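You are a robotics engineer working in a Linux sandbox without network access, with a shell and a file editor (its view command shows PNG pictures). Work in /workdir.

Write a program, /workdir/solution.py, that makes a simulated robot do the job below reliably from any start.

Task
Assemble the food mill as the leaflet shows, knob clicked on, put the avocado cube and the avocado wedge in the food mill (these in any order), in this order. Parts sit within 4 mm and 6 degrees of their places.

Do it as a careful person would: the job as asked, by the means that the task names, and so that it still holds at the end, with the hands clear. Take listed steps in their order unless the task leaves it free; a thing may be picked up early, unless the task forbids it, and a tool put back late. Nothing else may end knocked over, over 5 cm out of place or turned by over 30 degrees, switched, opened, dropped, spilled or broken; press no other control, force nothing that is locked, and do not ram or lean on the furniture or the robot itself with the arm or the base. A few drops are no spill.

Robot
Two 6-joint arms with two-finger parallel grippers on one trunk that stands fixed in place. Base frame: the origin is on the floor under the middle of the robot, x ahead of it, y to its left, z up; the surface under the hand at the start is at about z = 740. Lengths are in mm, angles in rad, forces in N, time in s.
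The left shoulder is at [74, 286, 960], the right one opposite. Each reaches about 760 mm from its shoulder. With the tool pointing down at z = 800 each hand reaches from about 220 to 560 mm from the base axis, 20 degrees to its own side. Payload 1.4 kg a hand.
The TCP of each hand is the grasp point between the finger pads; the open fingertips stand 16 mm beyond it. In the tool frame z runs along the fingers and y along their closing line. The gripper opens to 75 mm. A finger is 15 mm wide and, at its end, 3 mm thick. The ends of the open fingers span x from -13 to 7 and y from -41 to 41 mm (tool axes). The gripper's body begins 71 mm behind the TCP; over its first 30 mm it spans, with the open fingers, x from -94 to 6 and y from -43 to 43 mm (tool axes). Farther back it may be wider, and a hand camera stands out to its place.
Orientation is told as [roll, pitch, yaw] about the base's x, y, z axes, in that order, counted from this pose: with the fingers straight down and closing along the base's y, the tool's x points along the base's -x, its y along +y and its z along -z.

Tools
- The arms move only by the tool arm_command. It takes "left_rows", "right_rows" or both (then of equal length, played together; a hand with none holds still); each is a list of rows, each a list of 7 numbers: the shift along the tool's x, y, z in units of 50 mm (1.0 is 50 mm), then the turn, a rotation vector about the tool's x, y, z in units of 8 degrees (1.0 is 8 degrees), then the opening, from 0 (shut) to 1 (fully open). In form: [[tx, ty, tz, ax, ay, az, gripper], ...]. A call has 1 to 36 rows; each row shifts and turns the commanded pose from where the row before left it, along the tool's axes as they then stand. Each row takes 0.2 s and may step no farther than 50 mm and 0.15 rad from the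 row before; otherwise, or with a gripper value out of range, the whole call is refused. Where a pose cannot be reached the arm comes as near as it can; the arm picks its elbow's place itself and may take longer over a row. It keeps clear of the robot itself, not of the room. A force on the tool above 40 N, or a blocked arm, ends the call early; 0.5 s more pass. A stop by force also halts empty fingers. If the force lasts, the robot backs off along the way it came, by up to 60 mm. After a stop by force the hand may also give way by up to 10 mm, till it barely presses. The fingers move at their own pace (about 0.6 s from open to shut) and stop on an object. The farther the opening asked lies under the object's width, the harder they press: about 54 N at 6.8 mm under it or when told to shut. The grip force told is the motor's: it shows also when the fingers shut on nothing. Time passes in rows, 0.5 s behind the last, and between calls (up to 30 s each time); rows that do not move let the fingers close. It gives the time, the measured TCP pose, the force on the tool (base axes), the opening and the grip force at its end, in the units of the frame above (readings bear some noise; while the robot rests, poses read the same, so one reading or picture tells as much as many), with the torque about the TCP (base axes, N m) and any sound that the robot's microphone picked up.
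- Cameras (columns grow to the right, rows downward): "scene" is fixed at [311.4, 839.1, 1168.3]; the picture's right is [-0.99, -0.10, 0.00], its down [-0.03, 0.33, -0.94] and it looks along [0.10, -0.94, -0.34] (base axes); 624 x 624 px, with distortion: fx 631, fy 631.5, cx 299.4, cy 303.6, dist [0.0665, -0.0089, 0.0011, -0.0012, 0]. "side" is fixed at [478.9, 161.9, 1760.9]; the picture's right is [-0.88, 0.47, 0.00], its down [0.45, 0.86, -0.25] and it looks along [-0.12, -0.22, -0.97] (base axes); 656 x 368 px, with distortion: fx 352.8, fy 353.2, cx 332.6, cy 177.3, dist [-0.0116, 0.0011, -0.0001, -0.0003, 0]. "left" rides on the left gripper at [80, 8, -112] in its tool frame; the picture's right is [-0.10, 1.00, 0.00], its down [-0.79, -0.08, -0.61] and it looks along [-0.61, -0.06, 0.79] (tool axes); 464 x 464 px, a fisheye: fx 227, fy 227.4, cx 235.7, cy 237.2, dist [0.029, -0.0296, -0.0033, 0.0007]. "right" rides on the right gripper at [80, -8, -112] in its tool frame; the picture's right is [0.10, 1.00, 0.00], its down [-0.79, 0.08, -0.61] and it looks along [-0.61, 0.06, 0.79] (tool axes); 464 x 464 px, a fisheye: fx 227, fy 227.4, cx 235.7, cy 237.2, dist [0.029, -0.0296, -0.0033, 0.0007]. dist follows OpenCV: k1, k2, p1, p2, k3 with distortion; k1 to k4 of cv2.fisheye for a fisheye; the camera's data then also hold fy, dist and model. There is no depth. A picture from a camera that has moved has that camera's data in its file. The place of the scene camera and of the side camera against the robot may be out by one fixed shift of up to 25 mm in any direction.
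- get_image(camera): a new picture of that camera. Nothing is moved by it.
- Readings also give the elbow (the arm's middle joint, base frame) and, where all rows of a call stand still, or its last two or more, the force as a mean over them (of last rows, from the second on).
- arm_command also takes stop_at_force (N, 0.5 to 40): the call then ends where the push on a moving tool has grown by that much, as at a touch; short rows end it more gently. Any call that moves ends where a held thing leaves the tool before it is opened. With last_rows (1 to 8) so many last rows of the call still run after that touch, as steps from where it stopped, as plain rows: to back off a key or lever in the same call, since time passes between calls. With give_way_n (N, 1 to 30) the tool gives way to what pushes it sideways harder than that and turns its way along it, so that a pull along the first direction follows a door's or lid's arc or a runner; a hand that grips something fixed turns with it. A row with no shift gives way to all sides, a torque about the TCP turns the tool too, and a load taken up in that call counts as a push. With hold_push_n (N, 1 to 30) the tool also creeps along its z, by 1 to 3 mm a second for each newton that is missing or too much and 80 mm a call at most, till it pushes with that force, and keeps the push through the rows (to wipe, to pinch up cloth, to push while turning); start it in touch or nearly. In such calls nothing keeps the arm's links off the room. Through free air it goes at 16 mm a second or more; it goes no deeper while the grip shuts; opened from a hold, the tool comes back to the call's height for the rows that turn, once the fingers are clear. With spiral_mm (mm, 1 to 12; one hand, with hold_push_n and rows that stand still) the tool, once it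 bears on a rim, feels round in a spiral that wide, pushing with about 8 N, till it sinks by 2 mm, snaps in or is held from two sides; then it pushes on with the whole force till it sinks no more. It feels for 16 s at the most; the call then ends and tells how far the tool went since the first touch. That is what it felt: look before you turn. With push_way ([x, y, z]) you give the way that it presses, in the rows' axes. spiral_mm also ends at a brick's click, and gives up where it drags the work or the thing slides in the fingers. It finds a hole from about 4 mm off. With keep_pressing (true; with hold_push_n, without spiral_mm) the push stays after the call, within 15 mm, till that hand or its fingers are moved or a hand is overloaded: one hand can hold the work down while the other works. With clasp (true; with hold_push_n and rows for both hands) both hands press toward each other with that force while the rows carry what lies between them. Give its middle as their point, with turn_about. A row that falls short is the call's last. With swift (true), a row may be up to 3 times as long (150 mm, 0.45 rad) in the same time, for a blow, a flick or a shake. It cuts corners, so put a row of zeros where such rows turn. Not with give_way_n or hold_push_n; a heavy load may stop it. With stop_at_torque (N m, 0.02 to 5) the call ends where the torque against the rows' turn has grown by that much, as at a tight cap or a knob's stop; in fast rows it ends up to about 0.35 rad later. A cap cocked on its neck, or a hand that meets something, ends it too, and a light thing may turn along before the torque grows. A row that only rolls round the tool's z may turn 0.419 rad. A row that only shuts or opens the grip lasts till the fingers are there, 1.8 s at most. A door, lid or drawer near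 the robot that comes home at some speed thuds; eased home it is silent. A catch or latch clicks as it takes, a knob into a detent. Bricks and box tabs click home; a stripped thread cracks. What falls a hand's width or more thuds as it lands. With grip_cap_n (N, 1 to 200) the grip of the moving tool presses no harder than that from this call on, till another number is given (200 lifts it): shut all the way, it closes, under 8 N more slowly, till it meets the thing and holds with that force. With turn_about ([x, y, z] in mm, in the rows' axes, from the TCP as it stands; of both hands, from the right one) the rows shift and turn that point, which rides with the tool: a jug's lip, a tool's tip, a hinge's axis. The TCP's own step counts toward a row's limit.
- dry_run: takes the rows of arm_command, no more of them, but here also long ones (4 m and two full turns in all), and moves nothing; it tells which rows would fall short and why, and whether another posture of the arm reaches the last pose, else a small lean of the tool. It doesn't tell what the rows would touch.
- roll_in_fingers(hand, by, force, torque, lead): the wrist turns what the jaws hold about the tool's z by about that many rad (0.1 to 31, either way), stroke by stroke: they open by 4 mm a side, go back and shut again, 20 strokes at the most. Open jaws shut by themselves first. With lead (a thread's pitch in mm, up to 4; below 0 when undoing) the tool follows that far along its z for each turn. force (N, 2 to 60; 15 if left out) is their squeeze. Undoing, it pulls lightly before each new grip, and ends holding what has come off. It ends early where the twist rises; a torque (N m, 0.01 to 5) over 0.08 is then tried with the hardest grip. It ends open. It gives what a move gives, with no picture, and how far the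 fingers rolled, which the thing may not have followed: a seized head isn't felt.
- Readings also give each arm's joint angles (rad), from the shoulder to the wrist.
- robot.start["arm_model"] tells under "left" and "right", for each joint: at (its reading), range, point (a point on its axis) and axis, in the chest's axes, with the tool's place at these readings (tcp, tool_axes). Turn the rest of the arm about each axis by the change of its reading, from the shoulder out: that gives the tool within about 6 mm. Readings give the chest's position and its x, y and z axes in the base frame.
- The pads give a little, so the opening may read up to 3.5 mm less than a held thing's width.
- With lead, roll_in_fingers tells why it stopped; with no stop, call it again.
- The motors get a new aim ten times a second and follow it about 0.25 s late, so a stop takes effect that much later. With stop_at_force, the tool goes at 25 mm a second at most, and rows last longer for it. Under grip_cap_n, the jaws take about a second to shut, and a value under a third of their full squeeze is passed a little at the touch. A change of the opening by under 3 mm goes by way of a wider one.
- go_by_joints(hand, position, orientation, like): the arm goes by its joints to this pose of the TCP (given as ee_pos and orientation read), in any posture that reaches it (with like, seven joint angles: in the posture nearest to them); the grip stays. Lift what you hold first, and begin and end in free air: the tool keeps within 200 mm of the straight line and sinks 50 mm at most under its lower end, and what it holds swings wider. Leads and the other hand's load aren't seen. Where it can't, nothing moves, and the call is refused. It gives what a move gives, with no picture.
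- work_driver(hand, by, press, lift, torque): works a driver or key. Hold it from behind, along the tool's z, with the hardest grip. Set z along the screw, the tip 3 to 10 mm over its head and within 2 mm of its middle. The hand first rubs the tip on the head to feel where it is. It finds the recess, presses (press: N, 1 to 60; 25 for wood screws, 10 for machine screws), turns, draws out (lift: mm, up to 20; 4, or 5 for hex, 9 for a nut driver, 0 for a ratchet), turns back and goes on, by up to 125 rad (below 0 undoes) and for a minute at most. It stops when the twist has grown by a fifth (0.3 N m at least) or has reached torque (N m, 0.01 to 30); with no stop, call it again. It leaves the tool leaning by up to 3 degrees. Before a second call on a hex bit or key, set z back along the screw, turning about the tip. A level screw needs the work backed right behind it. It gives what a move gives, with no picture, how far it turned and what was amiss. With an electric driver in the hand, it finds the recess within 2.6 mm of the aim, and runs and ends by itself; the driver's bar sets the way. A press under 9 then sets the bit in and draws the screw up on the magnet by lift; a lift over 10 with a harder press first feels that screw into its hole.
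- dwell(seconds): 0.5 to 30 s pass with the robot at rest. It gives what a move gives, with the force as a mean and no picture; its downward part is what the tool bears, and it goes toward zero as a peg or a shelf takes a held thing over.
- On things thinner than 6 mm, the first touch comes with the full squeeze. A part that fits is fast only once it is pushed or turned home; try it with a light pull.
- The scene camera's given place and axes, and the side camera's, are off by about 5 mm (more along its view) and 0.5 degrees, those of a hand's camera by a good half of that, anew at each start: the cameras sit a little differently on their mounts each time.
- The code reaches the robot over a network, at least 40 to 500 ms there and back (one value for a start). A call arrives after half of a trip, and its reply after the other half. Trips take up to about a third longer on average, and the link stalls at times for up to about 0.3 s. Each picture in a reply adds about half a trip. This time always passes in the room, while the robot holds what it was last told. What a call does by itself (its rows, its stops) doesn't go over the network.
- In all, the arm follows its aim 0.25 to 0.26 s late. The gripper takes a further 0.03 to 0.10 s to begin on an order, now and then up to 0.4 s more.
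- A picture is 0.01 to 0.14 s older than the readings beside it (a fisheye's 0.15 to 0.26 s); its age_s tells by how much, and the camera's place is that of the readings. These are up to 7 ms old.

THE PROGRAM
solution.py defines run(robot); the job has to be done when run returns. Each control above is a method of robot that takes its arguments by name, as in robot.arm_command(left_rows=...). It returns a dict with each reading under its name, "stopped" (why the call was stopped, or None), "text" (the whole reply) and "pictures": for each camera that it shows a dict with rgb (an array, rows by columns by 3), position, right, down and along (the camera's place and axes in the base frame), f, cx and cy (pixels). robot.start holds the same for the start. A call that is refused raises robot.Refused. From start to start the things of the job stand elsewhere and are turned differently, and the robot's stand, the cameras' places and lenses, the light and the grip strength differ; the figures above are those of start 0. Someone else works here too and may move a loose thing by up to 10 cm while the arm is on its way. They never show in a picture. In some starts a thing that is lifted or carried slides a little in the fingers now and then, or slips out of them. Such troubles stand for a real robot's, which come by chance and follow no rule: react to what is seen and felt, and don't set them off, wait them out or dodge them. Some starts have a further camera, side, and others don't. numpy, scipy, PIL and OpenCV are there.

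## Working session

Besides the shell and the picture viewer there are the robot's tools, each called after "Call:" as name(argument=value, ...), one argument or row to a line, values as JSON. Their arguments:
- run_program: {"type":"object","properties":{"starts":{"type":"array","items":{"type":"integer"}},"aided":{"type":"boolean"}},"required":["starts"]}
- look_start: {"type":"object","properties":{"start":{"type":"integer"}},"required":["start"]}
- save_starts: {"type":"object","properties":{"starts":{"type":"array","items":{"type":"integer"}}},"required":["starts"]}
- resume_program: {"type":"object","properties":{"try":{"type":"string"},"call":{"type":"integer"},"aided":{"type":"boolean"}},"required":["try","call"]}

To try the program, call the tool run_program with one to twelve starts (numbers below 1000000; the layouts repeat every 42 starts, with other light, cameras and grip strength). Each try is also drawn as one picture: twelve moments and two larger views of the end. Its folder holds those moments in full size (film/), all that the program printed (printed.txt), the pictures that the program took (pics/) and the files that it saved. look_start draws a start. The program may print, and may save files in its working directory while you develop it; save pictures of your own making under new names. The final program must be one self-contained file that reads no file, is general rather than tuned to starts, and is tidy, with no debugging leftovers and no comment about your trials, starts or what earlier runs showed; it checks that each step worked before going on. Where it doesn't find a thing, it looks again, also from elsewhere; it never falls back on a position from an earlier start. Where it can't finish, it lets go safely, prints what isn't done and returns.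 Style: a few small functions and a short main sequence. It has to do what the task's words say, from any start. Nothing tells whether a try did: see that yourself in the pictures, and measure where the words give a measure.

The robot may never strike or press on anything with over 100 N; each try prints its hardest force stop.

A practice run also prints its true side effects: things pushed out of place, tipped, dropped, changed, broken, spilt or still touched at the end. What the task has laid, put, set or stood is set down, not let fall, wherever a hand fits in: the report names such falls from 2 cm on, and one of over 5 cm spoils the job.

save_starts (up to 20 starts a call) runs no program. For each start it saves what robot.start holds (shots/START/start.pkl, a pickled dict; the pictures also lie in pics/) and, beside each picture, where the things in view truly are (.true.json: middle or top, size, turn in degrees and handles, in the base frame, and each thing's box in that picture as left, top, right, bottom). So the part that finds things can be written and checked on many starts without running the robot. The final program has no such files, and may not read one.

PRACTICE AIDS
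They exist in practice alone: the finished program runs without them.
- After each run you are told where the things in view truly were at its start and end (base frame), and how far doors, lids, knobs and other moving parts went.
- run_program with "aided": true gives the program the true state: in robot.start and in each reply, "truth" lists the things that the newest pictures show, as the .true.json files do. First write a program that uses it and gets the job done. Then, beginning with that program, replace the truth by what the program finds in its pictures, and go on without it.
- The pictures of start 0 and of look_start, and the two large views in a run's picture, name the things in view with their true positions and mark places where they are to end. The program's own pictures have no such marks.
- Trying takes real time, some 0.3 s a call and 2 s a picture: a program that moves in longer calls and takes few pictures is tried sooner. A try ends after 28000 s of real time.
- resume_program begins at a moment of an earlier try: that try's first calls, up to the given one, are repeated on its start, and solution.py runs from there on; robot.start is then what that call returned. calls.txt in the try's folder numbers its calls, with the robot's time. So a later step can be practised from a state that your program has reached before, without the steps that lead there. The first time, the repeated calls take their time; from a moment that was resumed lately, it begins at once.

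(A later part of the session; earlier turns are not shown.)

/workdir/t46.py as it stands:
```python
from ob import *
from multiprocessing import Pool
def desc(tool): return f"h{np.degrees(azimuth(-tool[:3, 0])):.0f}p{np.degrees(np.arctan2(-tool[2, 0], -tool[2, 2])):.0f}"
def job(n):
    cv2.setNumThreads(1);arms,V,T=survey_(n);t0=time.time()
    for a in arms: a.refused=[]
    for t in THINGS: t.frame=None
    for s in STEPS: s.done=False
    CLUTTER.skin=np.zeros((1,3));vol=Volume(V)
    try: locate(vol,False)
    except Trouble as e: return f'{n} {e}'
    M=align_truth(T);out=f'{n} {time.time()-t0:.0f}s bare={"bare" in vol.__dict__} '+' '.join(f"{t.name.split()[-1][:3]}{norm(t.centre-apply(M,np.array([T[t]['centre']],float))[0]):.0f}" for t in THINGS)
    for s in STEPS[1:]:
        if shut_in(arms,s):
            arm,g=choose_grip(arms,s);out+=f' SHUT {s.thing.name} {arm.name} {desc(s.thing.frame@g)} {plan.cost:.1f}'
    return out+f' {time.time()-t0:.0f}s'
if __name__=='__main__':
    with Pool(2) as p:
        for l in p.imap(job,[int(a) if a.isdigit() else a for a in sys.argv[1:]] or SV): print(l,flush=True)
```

```bash
cd /workdir; cat src/a_base.py src/e_things.py src/g_room.py; cat dbg.py; cat build.py
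```

```text
import contextlib
import functools

import cv2
import numpy as np
from scipy import ndimage
from scipy.optimize import least_squares
from scipy.spatial import cKDTree
from scipy.spatial.transform import Rotation

TABLE = 740.0
PLATFORM_EDGE = np.array([164.0, 0.0, 860.0])
UP = np.array([0.0, 0.0, 1.0])


class Trouble(Exception):
    """A step that did not work out."""


# ---------------------------------------------------------------- poses (4 x 4 matrices, mm)

def pose(at=(0, 0, 0), turn=np.eye(3)):
    at = np.asarray(at, float)
    out = np.zeros(np.broadcast_shapes(at.shape[:-1], turn.shape[:-2]) + (4, 4))
    out[..., :3, :3], out[..., :3, 3], out[..., 3, 3] = turn, at, 1
    return out


def spin(axis, angle):
    """Turn about the axis 'x', 'y' or 'z'."""
    i, j = {'x': (1, 2), 'y': (2, 0), 'z': (0, 1)}[axis]
    out = np.tile(np.eye(4), np.shape(angle) + (1, 1))
    out[..., i, i] = out[..., j, j] = np.cos(angle)
    out[..., j, i], out[..., i, j] = np.sin(angle), -np.sin(angle)
    return out


def nudge(six):
    """Pose from a shift in mm and a rotation vector in degrees."""
    six = np.asarray(six, float)
    turn = Rotation.from_rotvec(six[..., 3:].reshape(-1, 3), degrees=True).as_matrix()
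    return pose(six[..., :3], turn.reshape(six.shape[:-1] + (3, 3)))


def six(frame):
    """Shift in mm and rotation vector in degrees of a pose."""
    turn = Rotation.from_matrix(frame[..., :3, :3].reshape(-1, 3, 3)).as_rotvec(degrees=True)
    return np.concatenate([frame[..., :3, 3], turn.reshape(frame.shape[:-2] + (3,))], -1)


def about(point, frame):
    """The same move, made about another point."""
    return pose(point) @ frame @ pose(-np.asarray(point))


def lifted(frame, height):
    return pose(np.multiply.outer(height, UP)) @ frame


def apply(frame, points):
    return points @ np.swapaxes(frame[..., :3, :3], -1, -2) + frame[..., None, :3, 3]


def unit(vector):
    return vector / (norm(vector, axis=-1, keepdims=True) + 1e-12)


def wrap(angle):
    return (angle + np.pi) % (2 * np.pi) - np.pi


def azimuth(vector):
    return np.arctan2(vector[..., 1], vector[..., 0])


def pointing(at, heading, pitch=0.0):
    """Tool pose: fingers down, then tipped by pitch toward heading; the camera trails behind."""
    return pose(at) @ spin('z', heading) @ spin('y', np.pi - np.asarray(pitch))


def grid(*axes):
    return np.stack(np.meshgrid(*axes, indexing='ij'), -1).reshape(-1, len(axes))


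def rising(value, low, high):
    return np.clip((value - low) / (high - low), 0, 1)


inv, norm = np.linalg.inv, np.linalg.norm

# ---------------------------------------------------------------- arm kinematics

UPPER_ARM, FOREARM, FOREARM_BEND, WRIST = 264.0, 252.24, 0.2402, 74.0
HAND = np.array([44.0, 0.0, 166.3])


def links(side, q):
    """Frames at shoulder, elbow, forearm's end, wrist and TCP. side is 1 (right) or -1 (left)."""
    q = np.moveaxis(q, -1, 0)
    shoulder = pose([60, -300 * side, 960]) @ spin('z', side * q[0]) @ pose([20, 0, 0])
    elbow = shoulder @ spin('y', q[1]) @ pose(UPPER_ARM * UP)
    end = elbow @ spin('y', q[2] - FOREARM_BEND) @ pose(FOREARM * UP)
    wrist = end @ spin('y', q[3] + FOREARM_BEND) @ pose(WRIST * UP)
    tcp = wrist @ spin('x', side * (q[4] - np.pi / 2)) @ spin('z', side * q[5]) @ pose(HAND)
    return shoulder, elbow, end, wrist, tcp


def forward(side, q):
    return links(side, q)[-1]


def inverse(side, tcp):
    """Joint angles for a TCP pose, elbow up; nan where it is out of reach."""
    wrist = tcp[..., :3, 3] - tcp[..., :3, :3] @ HAND - [60, -300 * side, 960]
    swing = azimuth(wrist)
    local = spin('z', -swing) @ tcp
    slope = np.arctan2(local[..., 0, 2], local[..., 2, 2]) % (2 * np.pi)
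    lean = -np.arcsin(np.clip(local[..., 1, 2], -1, 1))
    roll = np.arctan2(local[..., 1, 0], local[..., 1, 1])
    out = np.hypot(wrist[..., 0], wrist[..., 1]) - 20 - WRIST * np.sin(slope)
    up = wrist[..., 2] - WRIST * np.cos(slope)
    cosine = (out ** 2 + up ** 2 - UPPER_ARM ** 2 - FOREARM ** 2) / (2 * UPPER_ARM * FOREARM)
    bend = np.arccos(np.where(np.abs(cosine) < 1, cosine, np.nan))
    lift = np.arctan2(out, up) - np.arctan2(FOREARM * np.sin(bend), UPPER_ARM + FOREARM * cosine)
    elbow = bend + FOREARM_BEND
    return np.stack([side * swing, lift, elbow, slope - lift - elbow, side * lean + np.pi / 2, side * roll], -1)


# ---------------------------------------------------------------- pictures

def picture_frame(picture):
    axes = np.array([picture['right'], picture['down'], picture['along']]).T
    return pose(picture['position'], Rotation.from_matrix(axes).as_matrix())


class View:
    """A hand camera's picture with the joint readings q, their error, and the camera's pose, sure within play (mm)."""

    def __init__(self, picture, arm, play=0.0):
        self.arm, self.width, self.rgb, self.play = arm, arm.width, picture['rgb'], play
        self.q = inverse(arm.side, picture_frame(picture) @ inv(arm.stated))
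        self.correct(arm.offset)
        self.focal = np.array([picture['f'], picture['fy']])
        self.centre = np.array([picture['cx'], picture['cy']])
        self.lens = np.r_[np.asarray(picture['dist'])[::-1], 1.0]
        self.clear = np.ones(self.rgb.shape[:2], np.uint8)

    def camera(self, error):
        return forward(self.arm.side, self.q + error) @ self.arm.mount

    def correct(self, error):
        self.error, self.frame = error, self.camera(error)
        self.eye, self.tool = self.frame[:3, 3], self.frame @ inv(self.arm.mount)

    def project(self, points):
        local = (points - self.eye) @ self.frame[:3, :3]
        side = np.hypot(local[..., 0], local[..., 1]) + 1e-9
        angle = np.minimum(np.arctan2(side, local[..., 2]), 1.3)
        return local[..., :2] * (angle * np.polyval(self.lens, angle ** 2) / side)[..., None] * self.focal + self.centre

    def lab(self, pixels):
        rgb = sample(self.rgb, pixels).astype(np.float32) / 255
        return cv2.cvtColor(rgb.reshape(1, -1, 3), cv2.COLOR_RGB2Lab).reshape(rgb.shape)

    def rays(self, pixels):
        """Directions of these pixels in the camera's axes."""
        flat = (pixels - self.centre) / self.focal
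        angle = radius = norm(flat, axis=-1, keepdims=True)
        for _ in range(8):
            angle = np.minimum(radius / np.polyval(self.lens, angle ** 2), 1.3)
        return np.concatenate([unit(flat) * np.sin(angle), np.cos(angle)], -1)


def sample(image, pixels, blend=cv2.INTER_LINEAR):
    """Values of a picture at any array of pixel places; 0 outside."""
    flat = pixels.reshape(-1, 2).astype(np.float32)
    table = np.pad(flat, ((0, 512 - len(flat) % 512), (0, 0))).reshape(-1, 512, 2)
    values = cv2.remap(image, table, None, blend)
    return values.reshape(table.size // 2, -1)[:len(flat)].reshape(pixels.shape[:-1] + image.shape[2:])


def tones(view):
    """Redness, yellowness and lightness of each pixel, as logarithms."""
    red, green, blue = np.log(cv2.GaussianBlur(view.rgb.astype(np.float32), (0, 0), 0.6) + 6).transpose(2, 0, 1)
    return np.dstack([red - green, green - blue, (red + green + blue) / 3])


def wood_tone(views):
    """The counter's tones in one camera's pictures; all colours are judged against them."""
    seen = np.vstack([tones(view)[::4, ::4].reshape(-1, 3) for view in views])
    return np.median(seen[(np.abs(seen - [0.27, 0.4, 5.2]) < [0.13, 0.2, 0.5]).all(1)], 0)


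WOOD, RED, GREEN, YELLOW, BLUE, GREY, BLACK, EDGE = range(8)


def colours(view):
    """How surely each pixel has each colour, or lies on an edge."""
    tone = (tones(view) - view.arm.wood).astype(np.float32)
    red, yellow, light = tone.transpose(2, 0, 1)
    red = np.where(view.rgb[..., 0] > 251, np.maximum(red, 0), red)
    black = rising(light, -0.55, -0.85) * rising(red, 0.25, 0.1)
    grey = rising(red + yellow, -0.1, -0.3) * rising(red + yellow, -1.0, -0.8)
    slope = norm(np.dstack([cv2.Sobel(tone, -1, 1, 0), cv2.Sobel(tone, -1, 0, 1)]), axis=2)
    return np.dstack([
        rising(np.abs(red), 0.2, 0.12) * rising(yellow, -0.2, -0.1) * rising(yellow, 0.32, 0.2) * rising(light, -0.7, -0.5),
        rising(red, 0.3, 0.5) * rising(yellow, 0.05, -0.1) * rising(yellow, -0.6, -0.5),
        rising(red, -0.08, -0.16) * rising(yellow - red, 0.2, 0.32) * rising(yellow, -0.08, 0.04),
        rising(yellow, 0.15, 0.3) * rising(np.abs(red + 0.05), 0.25, 0.18) * rising(light, -0.8, -0.6),
        rising(red + yellow, -0.85, -1.05),
        grey * (1 - black), np.maximum(black, grey), rising(slope, 0.08, 0.5)])
# ---------------------------------------------------------------- the things (origin under the middle, z up)

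class Thing(Shape):
    """A shape with a name and a pose. Its first piece is the one that stands out most in pictures.
    lies are the groups of tilts that it may be found at. rests are the ways to put it down: the tilt at which it is
    let go, the tilt at which it settles, and its roll. twins are the turns that leave it the same.
    misses are the poses from which it could not be picked up."""

    def __init__(self, name, pieces, lines=(), lies=([0],), rests=((0, 0, 0),), twins=np.eye(4)[None]):
        super().__init__(pieces, [(line, ANY_EDGE) for line in lines])
        self.name, self.lies, self.rests, self.twins, self.frame, self.misses = name, lies, rests, twins, None, []
        terms = [(points, colour) for points, colour, _ in pieces if colour is not None]
        terms += [(np.vstack([along(line, 2) for line in lines]), EDGE)] if len(lines) else []
        marks, rng, skin = [], np.random.default_rng(0), cKDTree(self.skin)
        for points, colour in terms:
            halo = points + 8 * unit(points - points.mean(0))
            halo = halo[np.argsort(-skin.query(halo)[0])[:len(halo) // 2]]
            marks += [np.c_[rng.choice(spots, 48), np.full((48, 2), [colour, sign])] for spots, sign in ((points, 1), (halo, -0.7 * (colour != WOOD)))]
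        self.marks = np.stack(marks, 1).reshape(-1, 5)

    @property
    def centre(self):
        return apply(self.frame, self.middle[None])[0]


def blade(radius, angle):
    return np.stack([radius * np.cos(angle), radius * np.sin(angle), 1 + 17.7 * (angle / np.pi - 0.5)], -1)


def chunk(length, taper):
    """A piece of avocado: widest at the top, and thinner toward its ends."""
    x, y, z = block([-10.75, -length / 2, 0], [10.75, length / 2, 23.3], 4).T
    end, flare = taper * (2 * y / length) ** 2, 0.88 + z / 95
    return np.stack([x * (1 - end) * flare, y * (1 if taper else flare), z + end * (10.5 - 1.3 * z)], -1)


POST_TOP, TUBE_TOP, RIM, SEAT = 106.0, 70.5, 68.0, 4.0
ANY_WAY, END_OR_SIDE = range(5, 125, 5), [(0, 0, 0), *grid([70, 90, 110], [90], [0, 180])]
ROUND = spin('z', np.radians(np.arange(0, 360, 10)))
SPRING_FLIP, KNOB_FLIP = pose(np.outer([20, 18], UP)) @ spin('x', np.pi)
HALF_TURN = np.linspace(0.5, 1.5, 64) * np.pi
CRANK_GRIP = lathe(*[(9.7 - 4.4 * s * s, 83.5 + 13.5 * s) for s in np.linspace(-1, 1, 13)]) + [48.6, 0, 0]

BASIN = Thing('basin', [(lathe((42, 0), (58, 18), (68, 44), (71, 66)), YELLOW, None), (lathe((50, 66), (66, 70)), GREY, None),
                        (lathe((0, 4), (42, 4), step=3), None, None)],
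              [ring(72.5, 72), ring(67, 72)])
HOPPER = Thing('hopper', [(block([87.5, -11, 50.2], [152, 11, 68], 6, 1.5), RED, LESS_RED), (block([74, -8, 57], [88, 8, 64]), None, None),
                          (lathe((40, SEAT), (45.6, SEAT), (46, 18), (71.6, RIM), (76, RIM), (60, 40)), None, None),
                          (lathe((60, 40), (76, 36.5), (64, 36), (64, 27), (53, 27), (48, 18), (48, 0)), None, None)],
               [ring(76, RIM), ring(71.6, RIM), ring(40, SEAT), ring(76, 36.5), ring(48, 0)], [[0], range(5, 35, 5)])
DISC = Thing('disc', [(lathe((0, 2), (44.5, 2)), GREY, None), (lathe((3.5, 8), (3.5, POST_TOP), (0, POST_TOP)), None, ANY_EDGE),
                      (lathe((7, 0), (7, 5)), None, None)], [ring(44.5, 2)], [[0], ANY_WAY], twins=ROUND)
PADDLE = Thing('paddle', [(CRANK_GRIP, RED, LESS_RED), (lathe((8.8, 0), (8.8, TUBE_TOP), (4.4, TUBE_TOP)), GREY, ANY_EDGE),
                          (blade(*grid(np.arange(9, 42.5, 1.5), HALF_TURN).T), GREY, None),
                          (block([9, -6, 66], [54, 6, 70]), GREY, None)],
               [np.vstack([blade(12, HALF_TURN[:1]), blade(42, HALF_TURN), blade(12, HALF_TURN[-1:])]), ring(4.4, TUBE_TOP)],
               [[0, 3], ANY_WAY], [(55, 55, 28)])
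SPRING = Thing('spring', [(lathe((7.2, 0), (7.2, 20)), GREY, ANY_EDGE), (lathe((6, 0), (6, 20)), EDGE, None)],
               [], [[0], [90]], END_OR_SIDE, np.vstack([ROUND, ROUND @ SPRING_FLIP]))
KNOB = Thing('knob', [(lathe((5, 0), (9.5, 0), (11.4, 1.9), (11.4, 16.1), (9.5, 18), (0, 18)), BLACK, LIGHTER)],
             [], [[0], [90], [30, 45, 60]], END_OR_SIDE, ROUND)
CUBE = Thing('avocado cube', [(chunk(28, 0), GREEN, LESS_GREEN)])
WEDGE = Thing('avocado wedge', [(chunk(47, 0.4), GREEN, LESS_GREEN)])
DISH = Thing('dish', [(along(rounded(116, 60, 14, 5), 2), BLUE, None), (along(rounded(122, 66, 17, 9), 2), None, None),
                      (block([-55, -27, 3], [55, 27, 4]), None, None)], [rounded(126, 70, 19, 9)])
BOARD = Thing('board', [(along(rounded(150, 100, 10, 12), 2), EDGE, None), (block([-74, -49, 11], [74, 49, 12]), WOOD, None),
                        (lathe((3.5, 12), (3.5, 34)) - [28, 0, 0], EDGE, None), (lathe((3.5, 12), (3.5, 22)) + [52, -28, 0], EDGE, None)],
              [rounded(150, 100, 10, 10)])
BIG_PARTS = [BASIN, HOPPER, DISC, PADDLE]
THINGS = BIG_PARTS + [DISH, BOARD, WEDGE, CUBE, KNOB, SPRING]
# ---------------------------------------------------------------- what stands in the way

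def clutter(volume, known):
    """Points on top of whatever else hides the counter, on the leaflets, and over the neighbours' low things."""
    places, pictures = counter_grid(3), []
    for view in volume.views:
        colour, free = colours(view), depth_picture(view, places[volume.counter]) < 1e4
        free &= cv2.erode(depth_picture(view, known), np.ones((11, 11))) == 1e4
        pictures.append(weighted(1 - colour[..., WOOD] * (1 - colour[..., YELLOW]), view.clear * free))
    solid = np.mean([blend(volume.views, pictures, counter_grid(3, z))[..., 0] for z in TABLE + np.arange(0, 80, 10)], 0) > 0.45
    places[ndimage.binary_dilation(ndimage.binary_opening(solid & volume.counter, np.ones((5, 5))), iterations=2), 2] = TABLE + 86
    places[volume.behind > 0, 2] = TABLE + 1.4 * volume.behind[volume.behind > 0]
    places[:, ~ndimage.binary_dilation(volume.counter.any(0), iterations=12), 2] = TABLE + 25
    places = places[places[..., 2] > TABLE]
    return places[cKDTree(known[:, :2]).query(places[:, :2], distance_upper_bound=5)[0] > 5]


class Relief:
    """The height of a cloud of points seen from above, widened by each of some margins."""
    CELL = 1.5

    def __init__(self, points, margins=(2, 4.5, 7.5, 12)):
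        self.low = points[:, :2].min(0) - 30
        cells = ((points[:, :2] - self.low) / self.CELL).astype(int)
        top = np.full(cells.max(0) + 20, TABLE, np.float32)
        np.maximum.at(top, tuple(cells.T), points[:, 2].astype(np.float32))
        discs = [cv2.getStructuringElement(cv2.MORPH_ELLIPSE, (2 * round(margin / self.CELL) + 1,) * 2) for margin in margins]
        self.layers = np.dstack([cv2.dilate(top, disc) for disc in discs])

    def headroom(self, frames, body):
        """How far a body stays above the relief at each of these poses, for each margin."""
        flat, out = frames.reshape(-1, 4, 4).astype(np.float32), [np.zeros((0, self.layers.shape[2]))]
        for first in range(0, len(flat), 200):
            points = apply(flat[first:first + 200], body.astype(np.float32))
            i, j = (np.clip((points[..., n] - self.low[n]) / self.CELL, 0, self.layers.shape[n] - 1).astype(np.int32) for n in (0, 1))
            out.append((points[..., 2:] - self.layers[i, j]).min(1))
        return np.vstack(out).reshape(frames.shape[:-2] + self.layers.shape[2:])

    def crowding(self, frames, body):
        """A cost that grows as the body comes near the relief; inf where it touches."""
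        room = self.headroom(frames, body)
        return np.where(room[..., 0] > 0.8, rising(room, 2.5, 0) @ [3, 3, 1, 0.4][:room.shape[-1]], np.inf)


def skins(things):
    return np.vstack([np.zeros((0, 3))] + [apply(thing.frame, thing.skin) for thing in things if thing.frame is not None])


def obstacles(*but):
    return skins(thing for thing in THINGS + [CLUTTER] if thing not in but)


CLUTTER = Shape([(np.zeros((1, 3)), None, None)])
CLUTTER.frame = np.eye(4)
# development harness: recording, overlays, state for resuming
import glob, pickle, time, traceback, os, json, functools
np.set_printoptions(precision=1, suppress=True, linewidth=200)
ORDER = [BASIN, HOPPER, DISH, BOARD, DISC, PADDLE, WEDGE, CUBE, KNOB, SPRING]
NAMES = dict(zip([t.name for t in ORDER], ['yellow pudding basin', 'mill hopper', 'blue tasting dish', 'oak peg board', 'sieve disc', 'crank paddle', 'avocado wedge', 'avocado cube', 'lock knob', 'coil spring']))
LOG = open('log.txt', 'w', buffering=1)
_print = print
def note(*a): _print(f'[{D.n} {D.t:.0f}s]', *a, file=LOG)
class D: cur = None; n = 0; t = 0; truth = {}; k = 0; arms = []
class Recorder:
    def __init__(s, robot): s.robot, s.start, s.Refused = robot, robot.start, robot.Refused; s.f = open('rec.pk', 'wb')
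    def __getattr__(s, name):
        if name.startswith('__'): raise AttributeError(name)
        def call(**k):
            r = getattr(s.robot, name)(**k); D.n += 1; D.t = r.get('t', D.t)
            for t in r.get('truth') or []:
                o = D.truth.get(t['name']); D.truth[t['name']] = t
                if o and not any(NAMES[a.load.name] == t['name'] for a in D.arms if a.load) and t['name'] != 'food mill' and norm(np.subtract(t['centre'], o['centre'])) > 5 and (t['name'] != D.cur or norm(np.subtract(t['centre'], o['centre'])) > 25):
                    note('MOVED', t['name'], np.subtract(t['centre'], o['centre']))
                if any(NAMES[a.load.name] == t['name'] for a in D.arms if a.load): t['held'] = 1
            if r.get('stopped'): note('STOPPED', r['stopped'])
            for l in r.get('text', '').split('\n') if name == 'arm_command' else []:
                if l.split(':')[0].replace('right_', '').replace('left_', '') not in ('t', 'ee_pos', 'orientation', 'wrist_force', 'torque', 'width', 'finger_force', 'joint angles', 'elbow', 'chest position', 'chest axes', 'mean force', 'truth', '', 'stops so far') and 'joints allow' not in l: note('TEXT', l[:300])
            if name == 'dry_run' and 'short' in r['text']: note('DRY', r['text'][:120])
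            pickle.dump((D.n, name, k, {a: b for a, b in r.items() if a != 'pictures'}), s.f); s.f.flush()
            return r
        return call
def tr(th):
    t = D.truth.get(NAMES[th.name]); b = D.truth.get(NAMES['basin'])
    return f"T{np.array(t['centre'])} y{t['yaw']:.0f} t{t['tilt']}" if t else ''
def tiltof(F): return np.degrees(np.arccos(np.clip(F[2, 2], -1, 1)))
def draw(view, items, size=400, pad=14, text='', focus=None):
    Dp = depth_picture(view, np.vstack([apply(f, s.skin) for s, f in items]))
    P = [apply(f, s.outline(view, f, 2.0)[:, :3]) for s, f in items]
    A = view.project(apply(items[0][1], items[0][0].skin[::5]))
    P = [view.project(p[visible(view, p, Dp)]) for p in P]
    c = (A.min(0) + A.max(0)) / 2; r = min(232, max(45, (A.max(0) - A.min(0)).max() / 2 + pad)); k = size / 2 / r
    M = np.array([[k, 0, size / 2 - k * c[0]], [0, k, size / 2 - k * c[1]]])
    im = cv2.warpAffine(view.rgb, M, (size, size), flags=cv2.INTER_CUBIC)
    for p, col in zip(P, [(0, 255, 0), (0, 80, 255), (255, 0, 255), (0, 255, 255), (255, 255, 0), (255, 0, 0), (255, 255, 255)] * 3):
        for u in p @ M[:, :2].T + M[:, 2]: cv2.circle(im, (int(u[0] * 4), int(u[1] * 4)), 3, col, -1, cv2.LINE_AA, 2)
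    cv2.putText(im, text, (3, 14), 0, 0.5, (0, 255, 255), 1)
    return im
_fit = fit
def fit(shapes, views, place, *a, **k):
    out = _fit(shapes, views, place, *a, **k); D.last = (shapes, views, place, out); return out
def packview(v): return {**{k: x for k, x in v.__dict__.items() if k in ('width', 'play', 'q', 'error', 'frame', 'eye', 'tool', 'focal', 'centre', 'lens')}, 'arm': v.arm.name, 'rgb': cv2.imencode('.png', v.rgb)[1], 'clear': cv2.imencode('.png', v.clear)[1]}
def state():
    return dict(n=D.n, done=[s.done for s in STEPS], frames=[t.frame for t in ORDER], clutter=CLUTTER.skin.astype(np.float32), brink=getattr(CLUTTER, 'brink', np.zeros((1, 3)))[::3].astype(np.float32), arms=[{k: (v.name if k == 'load' and v else v) for k, v in a.__dict__.items() if k not in ('robot', 'other', 'reply', 'sight')} | {'sight': packview(a.sight) if hasattr(a, 'sight') else None} for a in D.arms])
def unpack(d, arms):
    v = View.__new__(View); v.__dict__.update(d); v.arm = arms[d['arm'] == 'right']; v.rgb = cv2.imdecode(d['rgb'], -1); v.clear = cv2.imdecode(d['clear'], -1); return v
def restore(S, arms):
    for t, f in zip(ORDER, S['frames']): t.frame = f
    for s, d in zip(STEPS, S.get('done', [])): s.done = d
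    if 'clutter' in S: CLUTTER.skin = S['clutter']
    CLUTTER.brink = S.get('brink', np.zeros((1, 3)))
    for a, d in zip(arms, S['arms']):
        a.__dict__.update(d); a.load = next((t for t in THINGS if t.name == d['load']), None); a.sight = d.get('sight') and unpack(d['sight'], arms)
_observe = observe
def observe(spreads, views, *a, **k):
    before = {t: t.frame for t in spreads}; D.k += 1; tb = [v.tool[:3, 3] for v in views]
    pickle.dump((dict(state(), clutter=np.zeros((1, 3)), brink=np.zeros((1, 3))), {t.name: s for t, s in spreads.items()}, [packview(v) for v in views], dict(D.truth)), open(f'o{D.k:03d}.pk', 'wb'))
    out = _observe(spreads, views, *a, **k); shapes, vs, place, (x, hits, counts) = D.last
    cv2.imwrite(f'o{D.k:03d}.jpg', np.hstack([draw(v, [(s, s.frame) for i, s in enumerate(shapes)], text=f'{D.k} {v.arm.name}') for j, v in list(enumerate(vs))[-2:]])[..., ::-1])
    th = shapes[0]; rel = th.frame[:3, 3] - (DISC.frame[:3, 3] if DISC in shapes[1:] else shapes[-1].frame[:3, 3])
    note(f'o{D.k}', th.name, 'moved', th.centre - apply(before[th], th.middle[None])[0], 'drift', *[v.tool[:3, 3] - t for v, t in zip(views, tb) if v.play], f'tilt{tiltof(th.frame):.1f}', f'rel{rel}' if len(shapes) > 1 else f'z{th.frame[2, 3]:.1f}', ' '.join(f'{s.name[:3]}' + '/'.join(f'{h / (c + 1e-9):.2f}({c:.0f})' for h, c in zip(hits[i], counts[i])) for i, s in enumerate(shapes[:1] + shapes[1:]) if i == 0 or i == len(shapes) - 1), tr(th))
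    return out
def traced(f, show):
    @functools.wraps(f)
    def g(*a, **k):
        out = f(*a, **k); m = show(out, *a, **k)
        if m: note(m)
        return out
    return g
def force(a): return np.array(a.reply.get(a.name + '_mean force', a.reply[a.name + '_wrist_force']))
#(Arm.settle, lambda o, a, t, *x, **k: f'  settle {a.tool[:3, 3] - t[:3, 3]} {gap(a.tool, t)[1]:.1f}deg F{force(a)}')
Arm.shift = traced(Arm.shift, lambda o, a, t, *x, **k: f'    shift {a.tool[:3, 3] - t[:3, 3]} z{a.tool[2, 3]:.1f} lag{forward(a.side, a.q)[:3, 3] - a.aim[:3, 3]} F{force(a)} w{a.width}')
Arm.travel = traced(Arm.travel, lambda o, a, t, *x, **k: f'  travel {a.name} {t[:3, 3]} off {a.tool[:3, 3] - t[:3, 3]} {gap(a.tool, t)[1]:.1f}deg' if norm(a.tool[:3, 3] - t[:3, 3]) > 9 or a.load else '')
Arm.set_fingers = traced(Arm.set_fingers, lambda o, a, *x, **k: f"  fingers {a.width} {a.reply[a.name + '_finger_force']}N")
def desc(side, tool): return f"h{np.degrees(azimuth(-tool[:3, 0])):.0f} p{np.degrees(np.arctan2(-tool[2, 0], -tool[2, 2])):.0f} q{inverse(side, tool)}"
choose_grip = traced(choose_grip, lambda o, arms, st: f'GRIP {st.thing.name} {o[0].name} {desc(o[0].side, st.thing.frame @ o[1])} {plan.cost:.1f}')
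choose_goal = traced(choose_goal, lambda o, arms, a, st: f'GOAL {"mill" if len(o) == 1 else "rest"} {o[0][:3, 3]} {desc(a.side, o[0] @ inv(a.hold))} {plan.cost:.1f}')
sits = traced(sits, lambda o, st, v: f'SITS {o} {(st.thing.frame - seat(st, 0))[:3, 3]}')
shows_in_hopper = traced(shows_in_hopper, lambda o, *x: f'GREEN {o} {x[0].frame is not None and x[0].centre} {tr(x[0])}')
lower = traced(lower, lambda o, *x: f'LOWER {o:.1f}')
find = traced(find, lambda o, t, *x: f'  find {t.name} {find.share:.2f} ' + ('NONE ' if o is None else f'{apply(o, t.middle[None])[0]} t{tiltof(o):.0f} ') + tr(t))
orient_knob = traced(orient_knob, lambda o, v: f'  knob tilt {tiltof(KNOB.frame):.0f} {1e5 * hole_contrast(KNOB.frame, v):.2f} {1e5 * hole_contrast(KNOB.frame @ KNOB_FLIP, v):.2f}')
def print(*a):
    import sys; e = sys.exc_info()[1]
    note('PRINT', *a); _print(*a)
    if e is not None and not isinstance(e, Trouble): note(traceback.format_exc())
best_move = traced(best_move, lambda o, th, *x: f'  best_move {th[0].name} {apply(o, th[0].centre[None])[0] - th[0].centre} {norm(six(o)[3:]):.0f}deg')
_init = Arm.__init__
def init(a, *x): _init(a, *x); D.arms.append(a)
Arm.__init__ = init
_do = do
def do(arms, step):
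    if not step.done: pickle.dump(state(), open(f'state{D.n}.pk', 'wb')); note('==== DO', step.thing.name); D.cur = NAMES[step.thing.name]
    return _do(arms, step)
_sih = shows_in_hopper
def shows_in_hopper(thing, views):
    pickle.dump((state(), [packview(v) for v in views], dict(D.truth)), open(f'green{D.n}.pk', 'wb')); return _sih(thing, views)
_locate = locate
def locate(volume, *a):
    pickle.dump((state(), [packview(v) for v in volume.views], dict(D.truth)), open(f'survey{D.n}.pk', 'wb')); return _locate(volume, *a)
_run = run
SURVEY_SHIFTS = SURVEY_SHIFTS[:7]
Arm.approach = traced(Arm.approach, lambda o, a, t, h: f'  approach {o} {a.name} {t[:3, 3]} off {a.tool[:3, 3] - lifted(t, h)[:3, 3]} trunk {trunk_gap(t):.0f}')
post_watcher = traced(post_watcher, lambda o, a, spot, tools: f'WATCHER {a.other.tool[:3, 3]} q{a.other.q} room {arm_gap(-a.side, a.other.tool[None], tools)[0]:.0f}')
def run(robot):
    robot = Recorder(robot)
    try: (resumed if 'resumed' in globals() else _run)(robot)
    except Exception: note(traceback.format_exc()); print(traceback.format_exc()[-300:])
    pickle.dump(state(), open(f'state{D.n}.pk', 'wb'))
def revive(robot, path):
    arms = [Arm.__new__(Arm), Arm.__new__(Arm)]; S = pickle.load(open('/workdir/runs/' + path, 'rb')); restore(S, arms); D.n = S['n']; D.arms = arms
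    for a, o in zip(arms, arms[::-1]): a.robot, a.other = robot, o
    r = robot.dwell(seconds=0.5)
    for f in sorted(glob.glob(os.path.dirname('/workdir/runs/' + path) + '/survey*.pk'), key=lambda f: int(f.split('survey')[1][:-3]))[:1]:
        ATLAS.views = [unpack(v, arms) for v in pickle.load(open(f, 'rb'))[1]]
        for v in ATLAS.views: add_features(v); add_grain(v)
    for a in arms: a.read(r)
    return arms
import glob,sys
s='\n\n'.join(open(f).read().rstrip()+'\n' for f in sorted(glob.glob('/workdir/src/*.py')))
if len(sys.argv)==1: s=''.join(l for l in s.splitlines(True) if not l.rstrip().endswith('# dev'))
for f in sys.argv[1:]: s+='\n\n'+open(f).read()
open('/workdir/solution.py','w').write(s);print(len(s.splitlines()),'lines')
```

```bash
cd /workdir; export OMP_NUM_THREADS=1 OPENBLAS_NUM_THREADS=1; cat ob.py | head -40; python3 build.py dbg.py; (time timeout 560 python3 t46.py) 2>&1 | tail -20
```

```text
from dev import *
ORDER = [BASIN, HOPPER, DISH, BOARD, DISC, PADDLE, WEDGE, CUBE, KNOB, SPRING]
NAMES=dict(zip([t.name for t in ORDER],['yellow pudding basin','mill hopper','blue tasting dish','oak peg board','sieve disc','crank paddle','avocado wedge','avocado cube','lock knob','coil spring']))
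BY={t.name:t for t in THINGS}
def unpack(d,arms):
    v=View.__new__(View);v.__dict__.update(d);v.arm=arms[d['arm']=='right'];v.rgb=cv2.imdecode(d['rgb'],-1);v.clear=cv2.imdecode(d['clear'],-1);return v
def restore(S):
    arms=[Arm.__new__(Arm),Arm.__new__(Arm)]
    for t,f in zip(ORDER,S['frames']): t.frame=f
    CLUTTER.skin=S['clutter'];CLUTTER.brink=S.get('brink',np.zeros((1,3)))
    for s,d in zip(STEPS,S.get('done',[])): s.done=d
    for a,d,o in zip(arms,S['arms'],arms[::-1]):
        a.__dict__.update(d);a.other=o;a.load=BY.get(d['load']);a.sight=d.get('sight') and unpack(d['sight'],arms)
        if 'tool' not in d: a.correct(a.offset)
    return arms
def obs(run,k):
    S,sp,V,T=pickle.load(open(f'runs/{run}/o{k:03d}.pk','rb'));arms=restore(S)
    return arms,{BY[n]:s for n,s in sp.items()},[unpack(v,arms) for v in V],{t:T.get(NAMES[t.name]) for t in THINGS}
def state(run,n=None):
    if n is None: n=max(int(f.split('state')[1][:-3]) for f in glob.glob(f'runs/{run}/state*.pk'))
    return restore(pickle.load(open(f'runs/{run}/state{n}.pk','rb')))
def rectified(view,centre,half=100,size=800):
    """upright pinhole picture towards centre"""
    z=unit(centre-view.eye);x=unit(np.cross(z,UP));y=np.cross(z,x);u=np.linspace(-half,half,size)
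    P=centre+u[None,:,None]*x+u[:,None,None]*y
    im=cv2.remap(view.rgb,view.project(P).astype(np.float32),None,cv2.INTER_CUBIC);d=norm(centre-view.eye)
    def proj(p): q=p-view.eye;return (np.stack([q@x,q@y],-1)/(q@z)[...,None]*d+half)*(size-1)/2/half
    return im,proj
def dots(im,p,col=(0,255,0),r=3):
    for u in p: cv2.circle(im,(int(u[0]*4),int(u[1]*4)),r,col,-1,cv2.LINE_AA,2)
def survey_(name):
    S,V,T=pickle.load(open(name if '/' in str(name) else f'sv/{int(name):04d}.pk','rb'));arms=restore(S)
    V=[dict(v,play=0.8) for v in V]
    return arms,[unpack(v,arms) for v in V],{t:T.get(NAMES[t.name]) for t in THINGS}|{n:t for n,t in T.items() if n not in NAMES.values()}
SV=sorted(int(f[3:7]) for f in glob.glob('sv/????.pk'))
def tiltof(F): return np.degrees(np.arccos(np.clip(F[2,2],-1,1)))
def align_truth(T):
    """rigid planar map from truth to the survey's frame"""
    A=np.array([T[t]['centre'][:2] for t in (BASIN,DISH,DISC,CUBE,WEDGE)]);B=np.array([t.centre[:2] for t in (BASIN,DISH,DISC,CUBE,WEDGE)])
    a,b=A-A.mean(0),B-B.mean(0);ang=np.arctan2((a[:,0]*b[:,1]-a[:,1]*b[:,0]).sum(),(a*b).sum())
1815 lines
3 48s bare=False bas1 hop2 dis1 pad1 dis1 boa2 wed2 cub2 kno1 spr2 48s
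6 74s bare=True bas2 hop1 dis1 pad1 dis2 boa5 wed2 cub1 kno2 spr4 76s
18 50s bare=False bas2 hop2 dis2 pad2 dis0 boa5 wed2 cub1 kno3 spr1 52s
47 79s bare=True bas1 hop1 dis2 pad1 dis1 boa3 wed2 cub2 kno1 spr1 81s
50 59s bare=False bas2 hop1 dis2 pad1 dis1 boa3 wed2 cub1 kno1 spr2 60s
51 66s bare=False bas1 hop2 dis1 pad1 dis1 boa2 wed2 cub1 kno2 spr2 68s
58 53s bare=False bas2 hop2 dis3 pad1 dis1 boa4 wed2 cub2 kno1 spr1 55s
59 60s bare=False bas2 hop1 dis2 pad2 dis1 boa3 wed2 cub1 kno1 spr0 61s
65 55s bare=False bas2 hop3 dis2 pad2 dis1 boa5 wed3 cub1 kno2 spr2 57s
67 53s bare=False bas1 hop2 dis0 pad2 dis1 boa4 wed2 cub2 kno2 spr2 54s
69 75s bare=True bas2 hop1 dis0 pad1 dis1 boa3 wed2 cub1 kno1 spr1 75s
73 49s bare=False bas1 hop1 dis2 pad1 dis0 boa1 wed2 cub2 kno1 spr1 50s
77 46s bare=False bas1 hop1 dis2 pad0 dis1 boa5 wed1 cub1 kno2 spr1 48s
86 73s bare=True bas1 hop1 dis2 pad0 dis0 boa3 wed2 cub1 kno1 spr1 75s
126 68s bare=True bas1 hop1 dis3 pad1 dis1 boa4 wed2 cub1 kno1 spr0 68s

real	7m54.064s
user	14m34.580s
sys	0m30.815s
```

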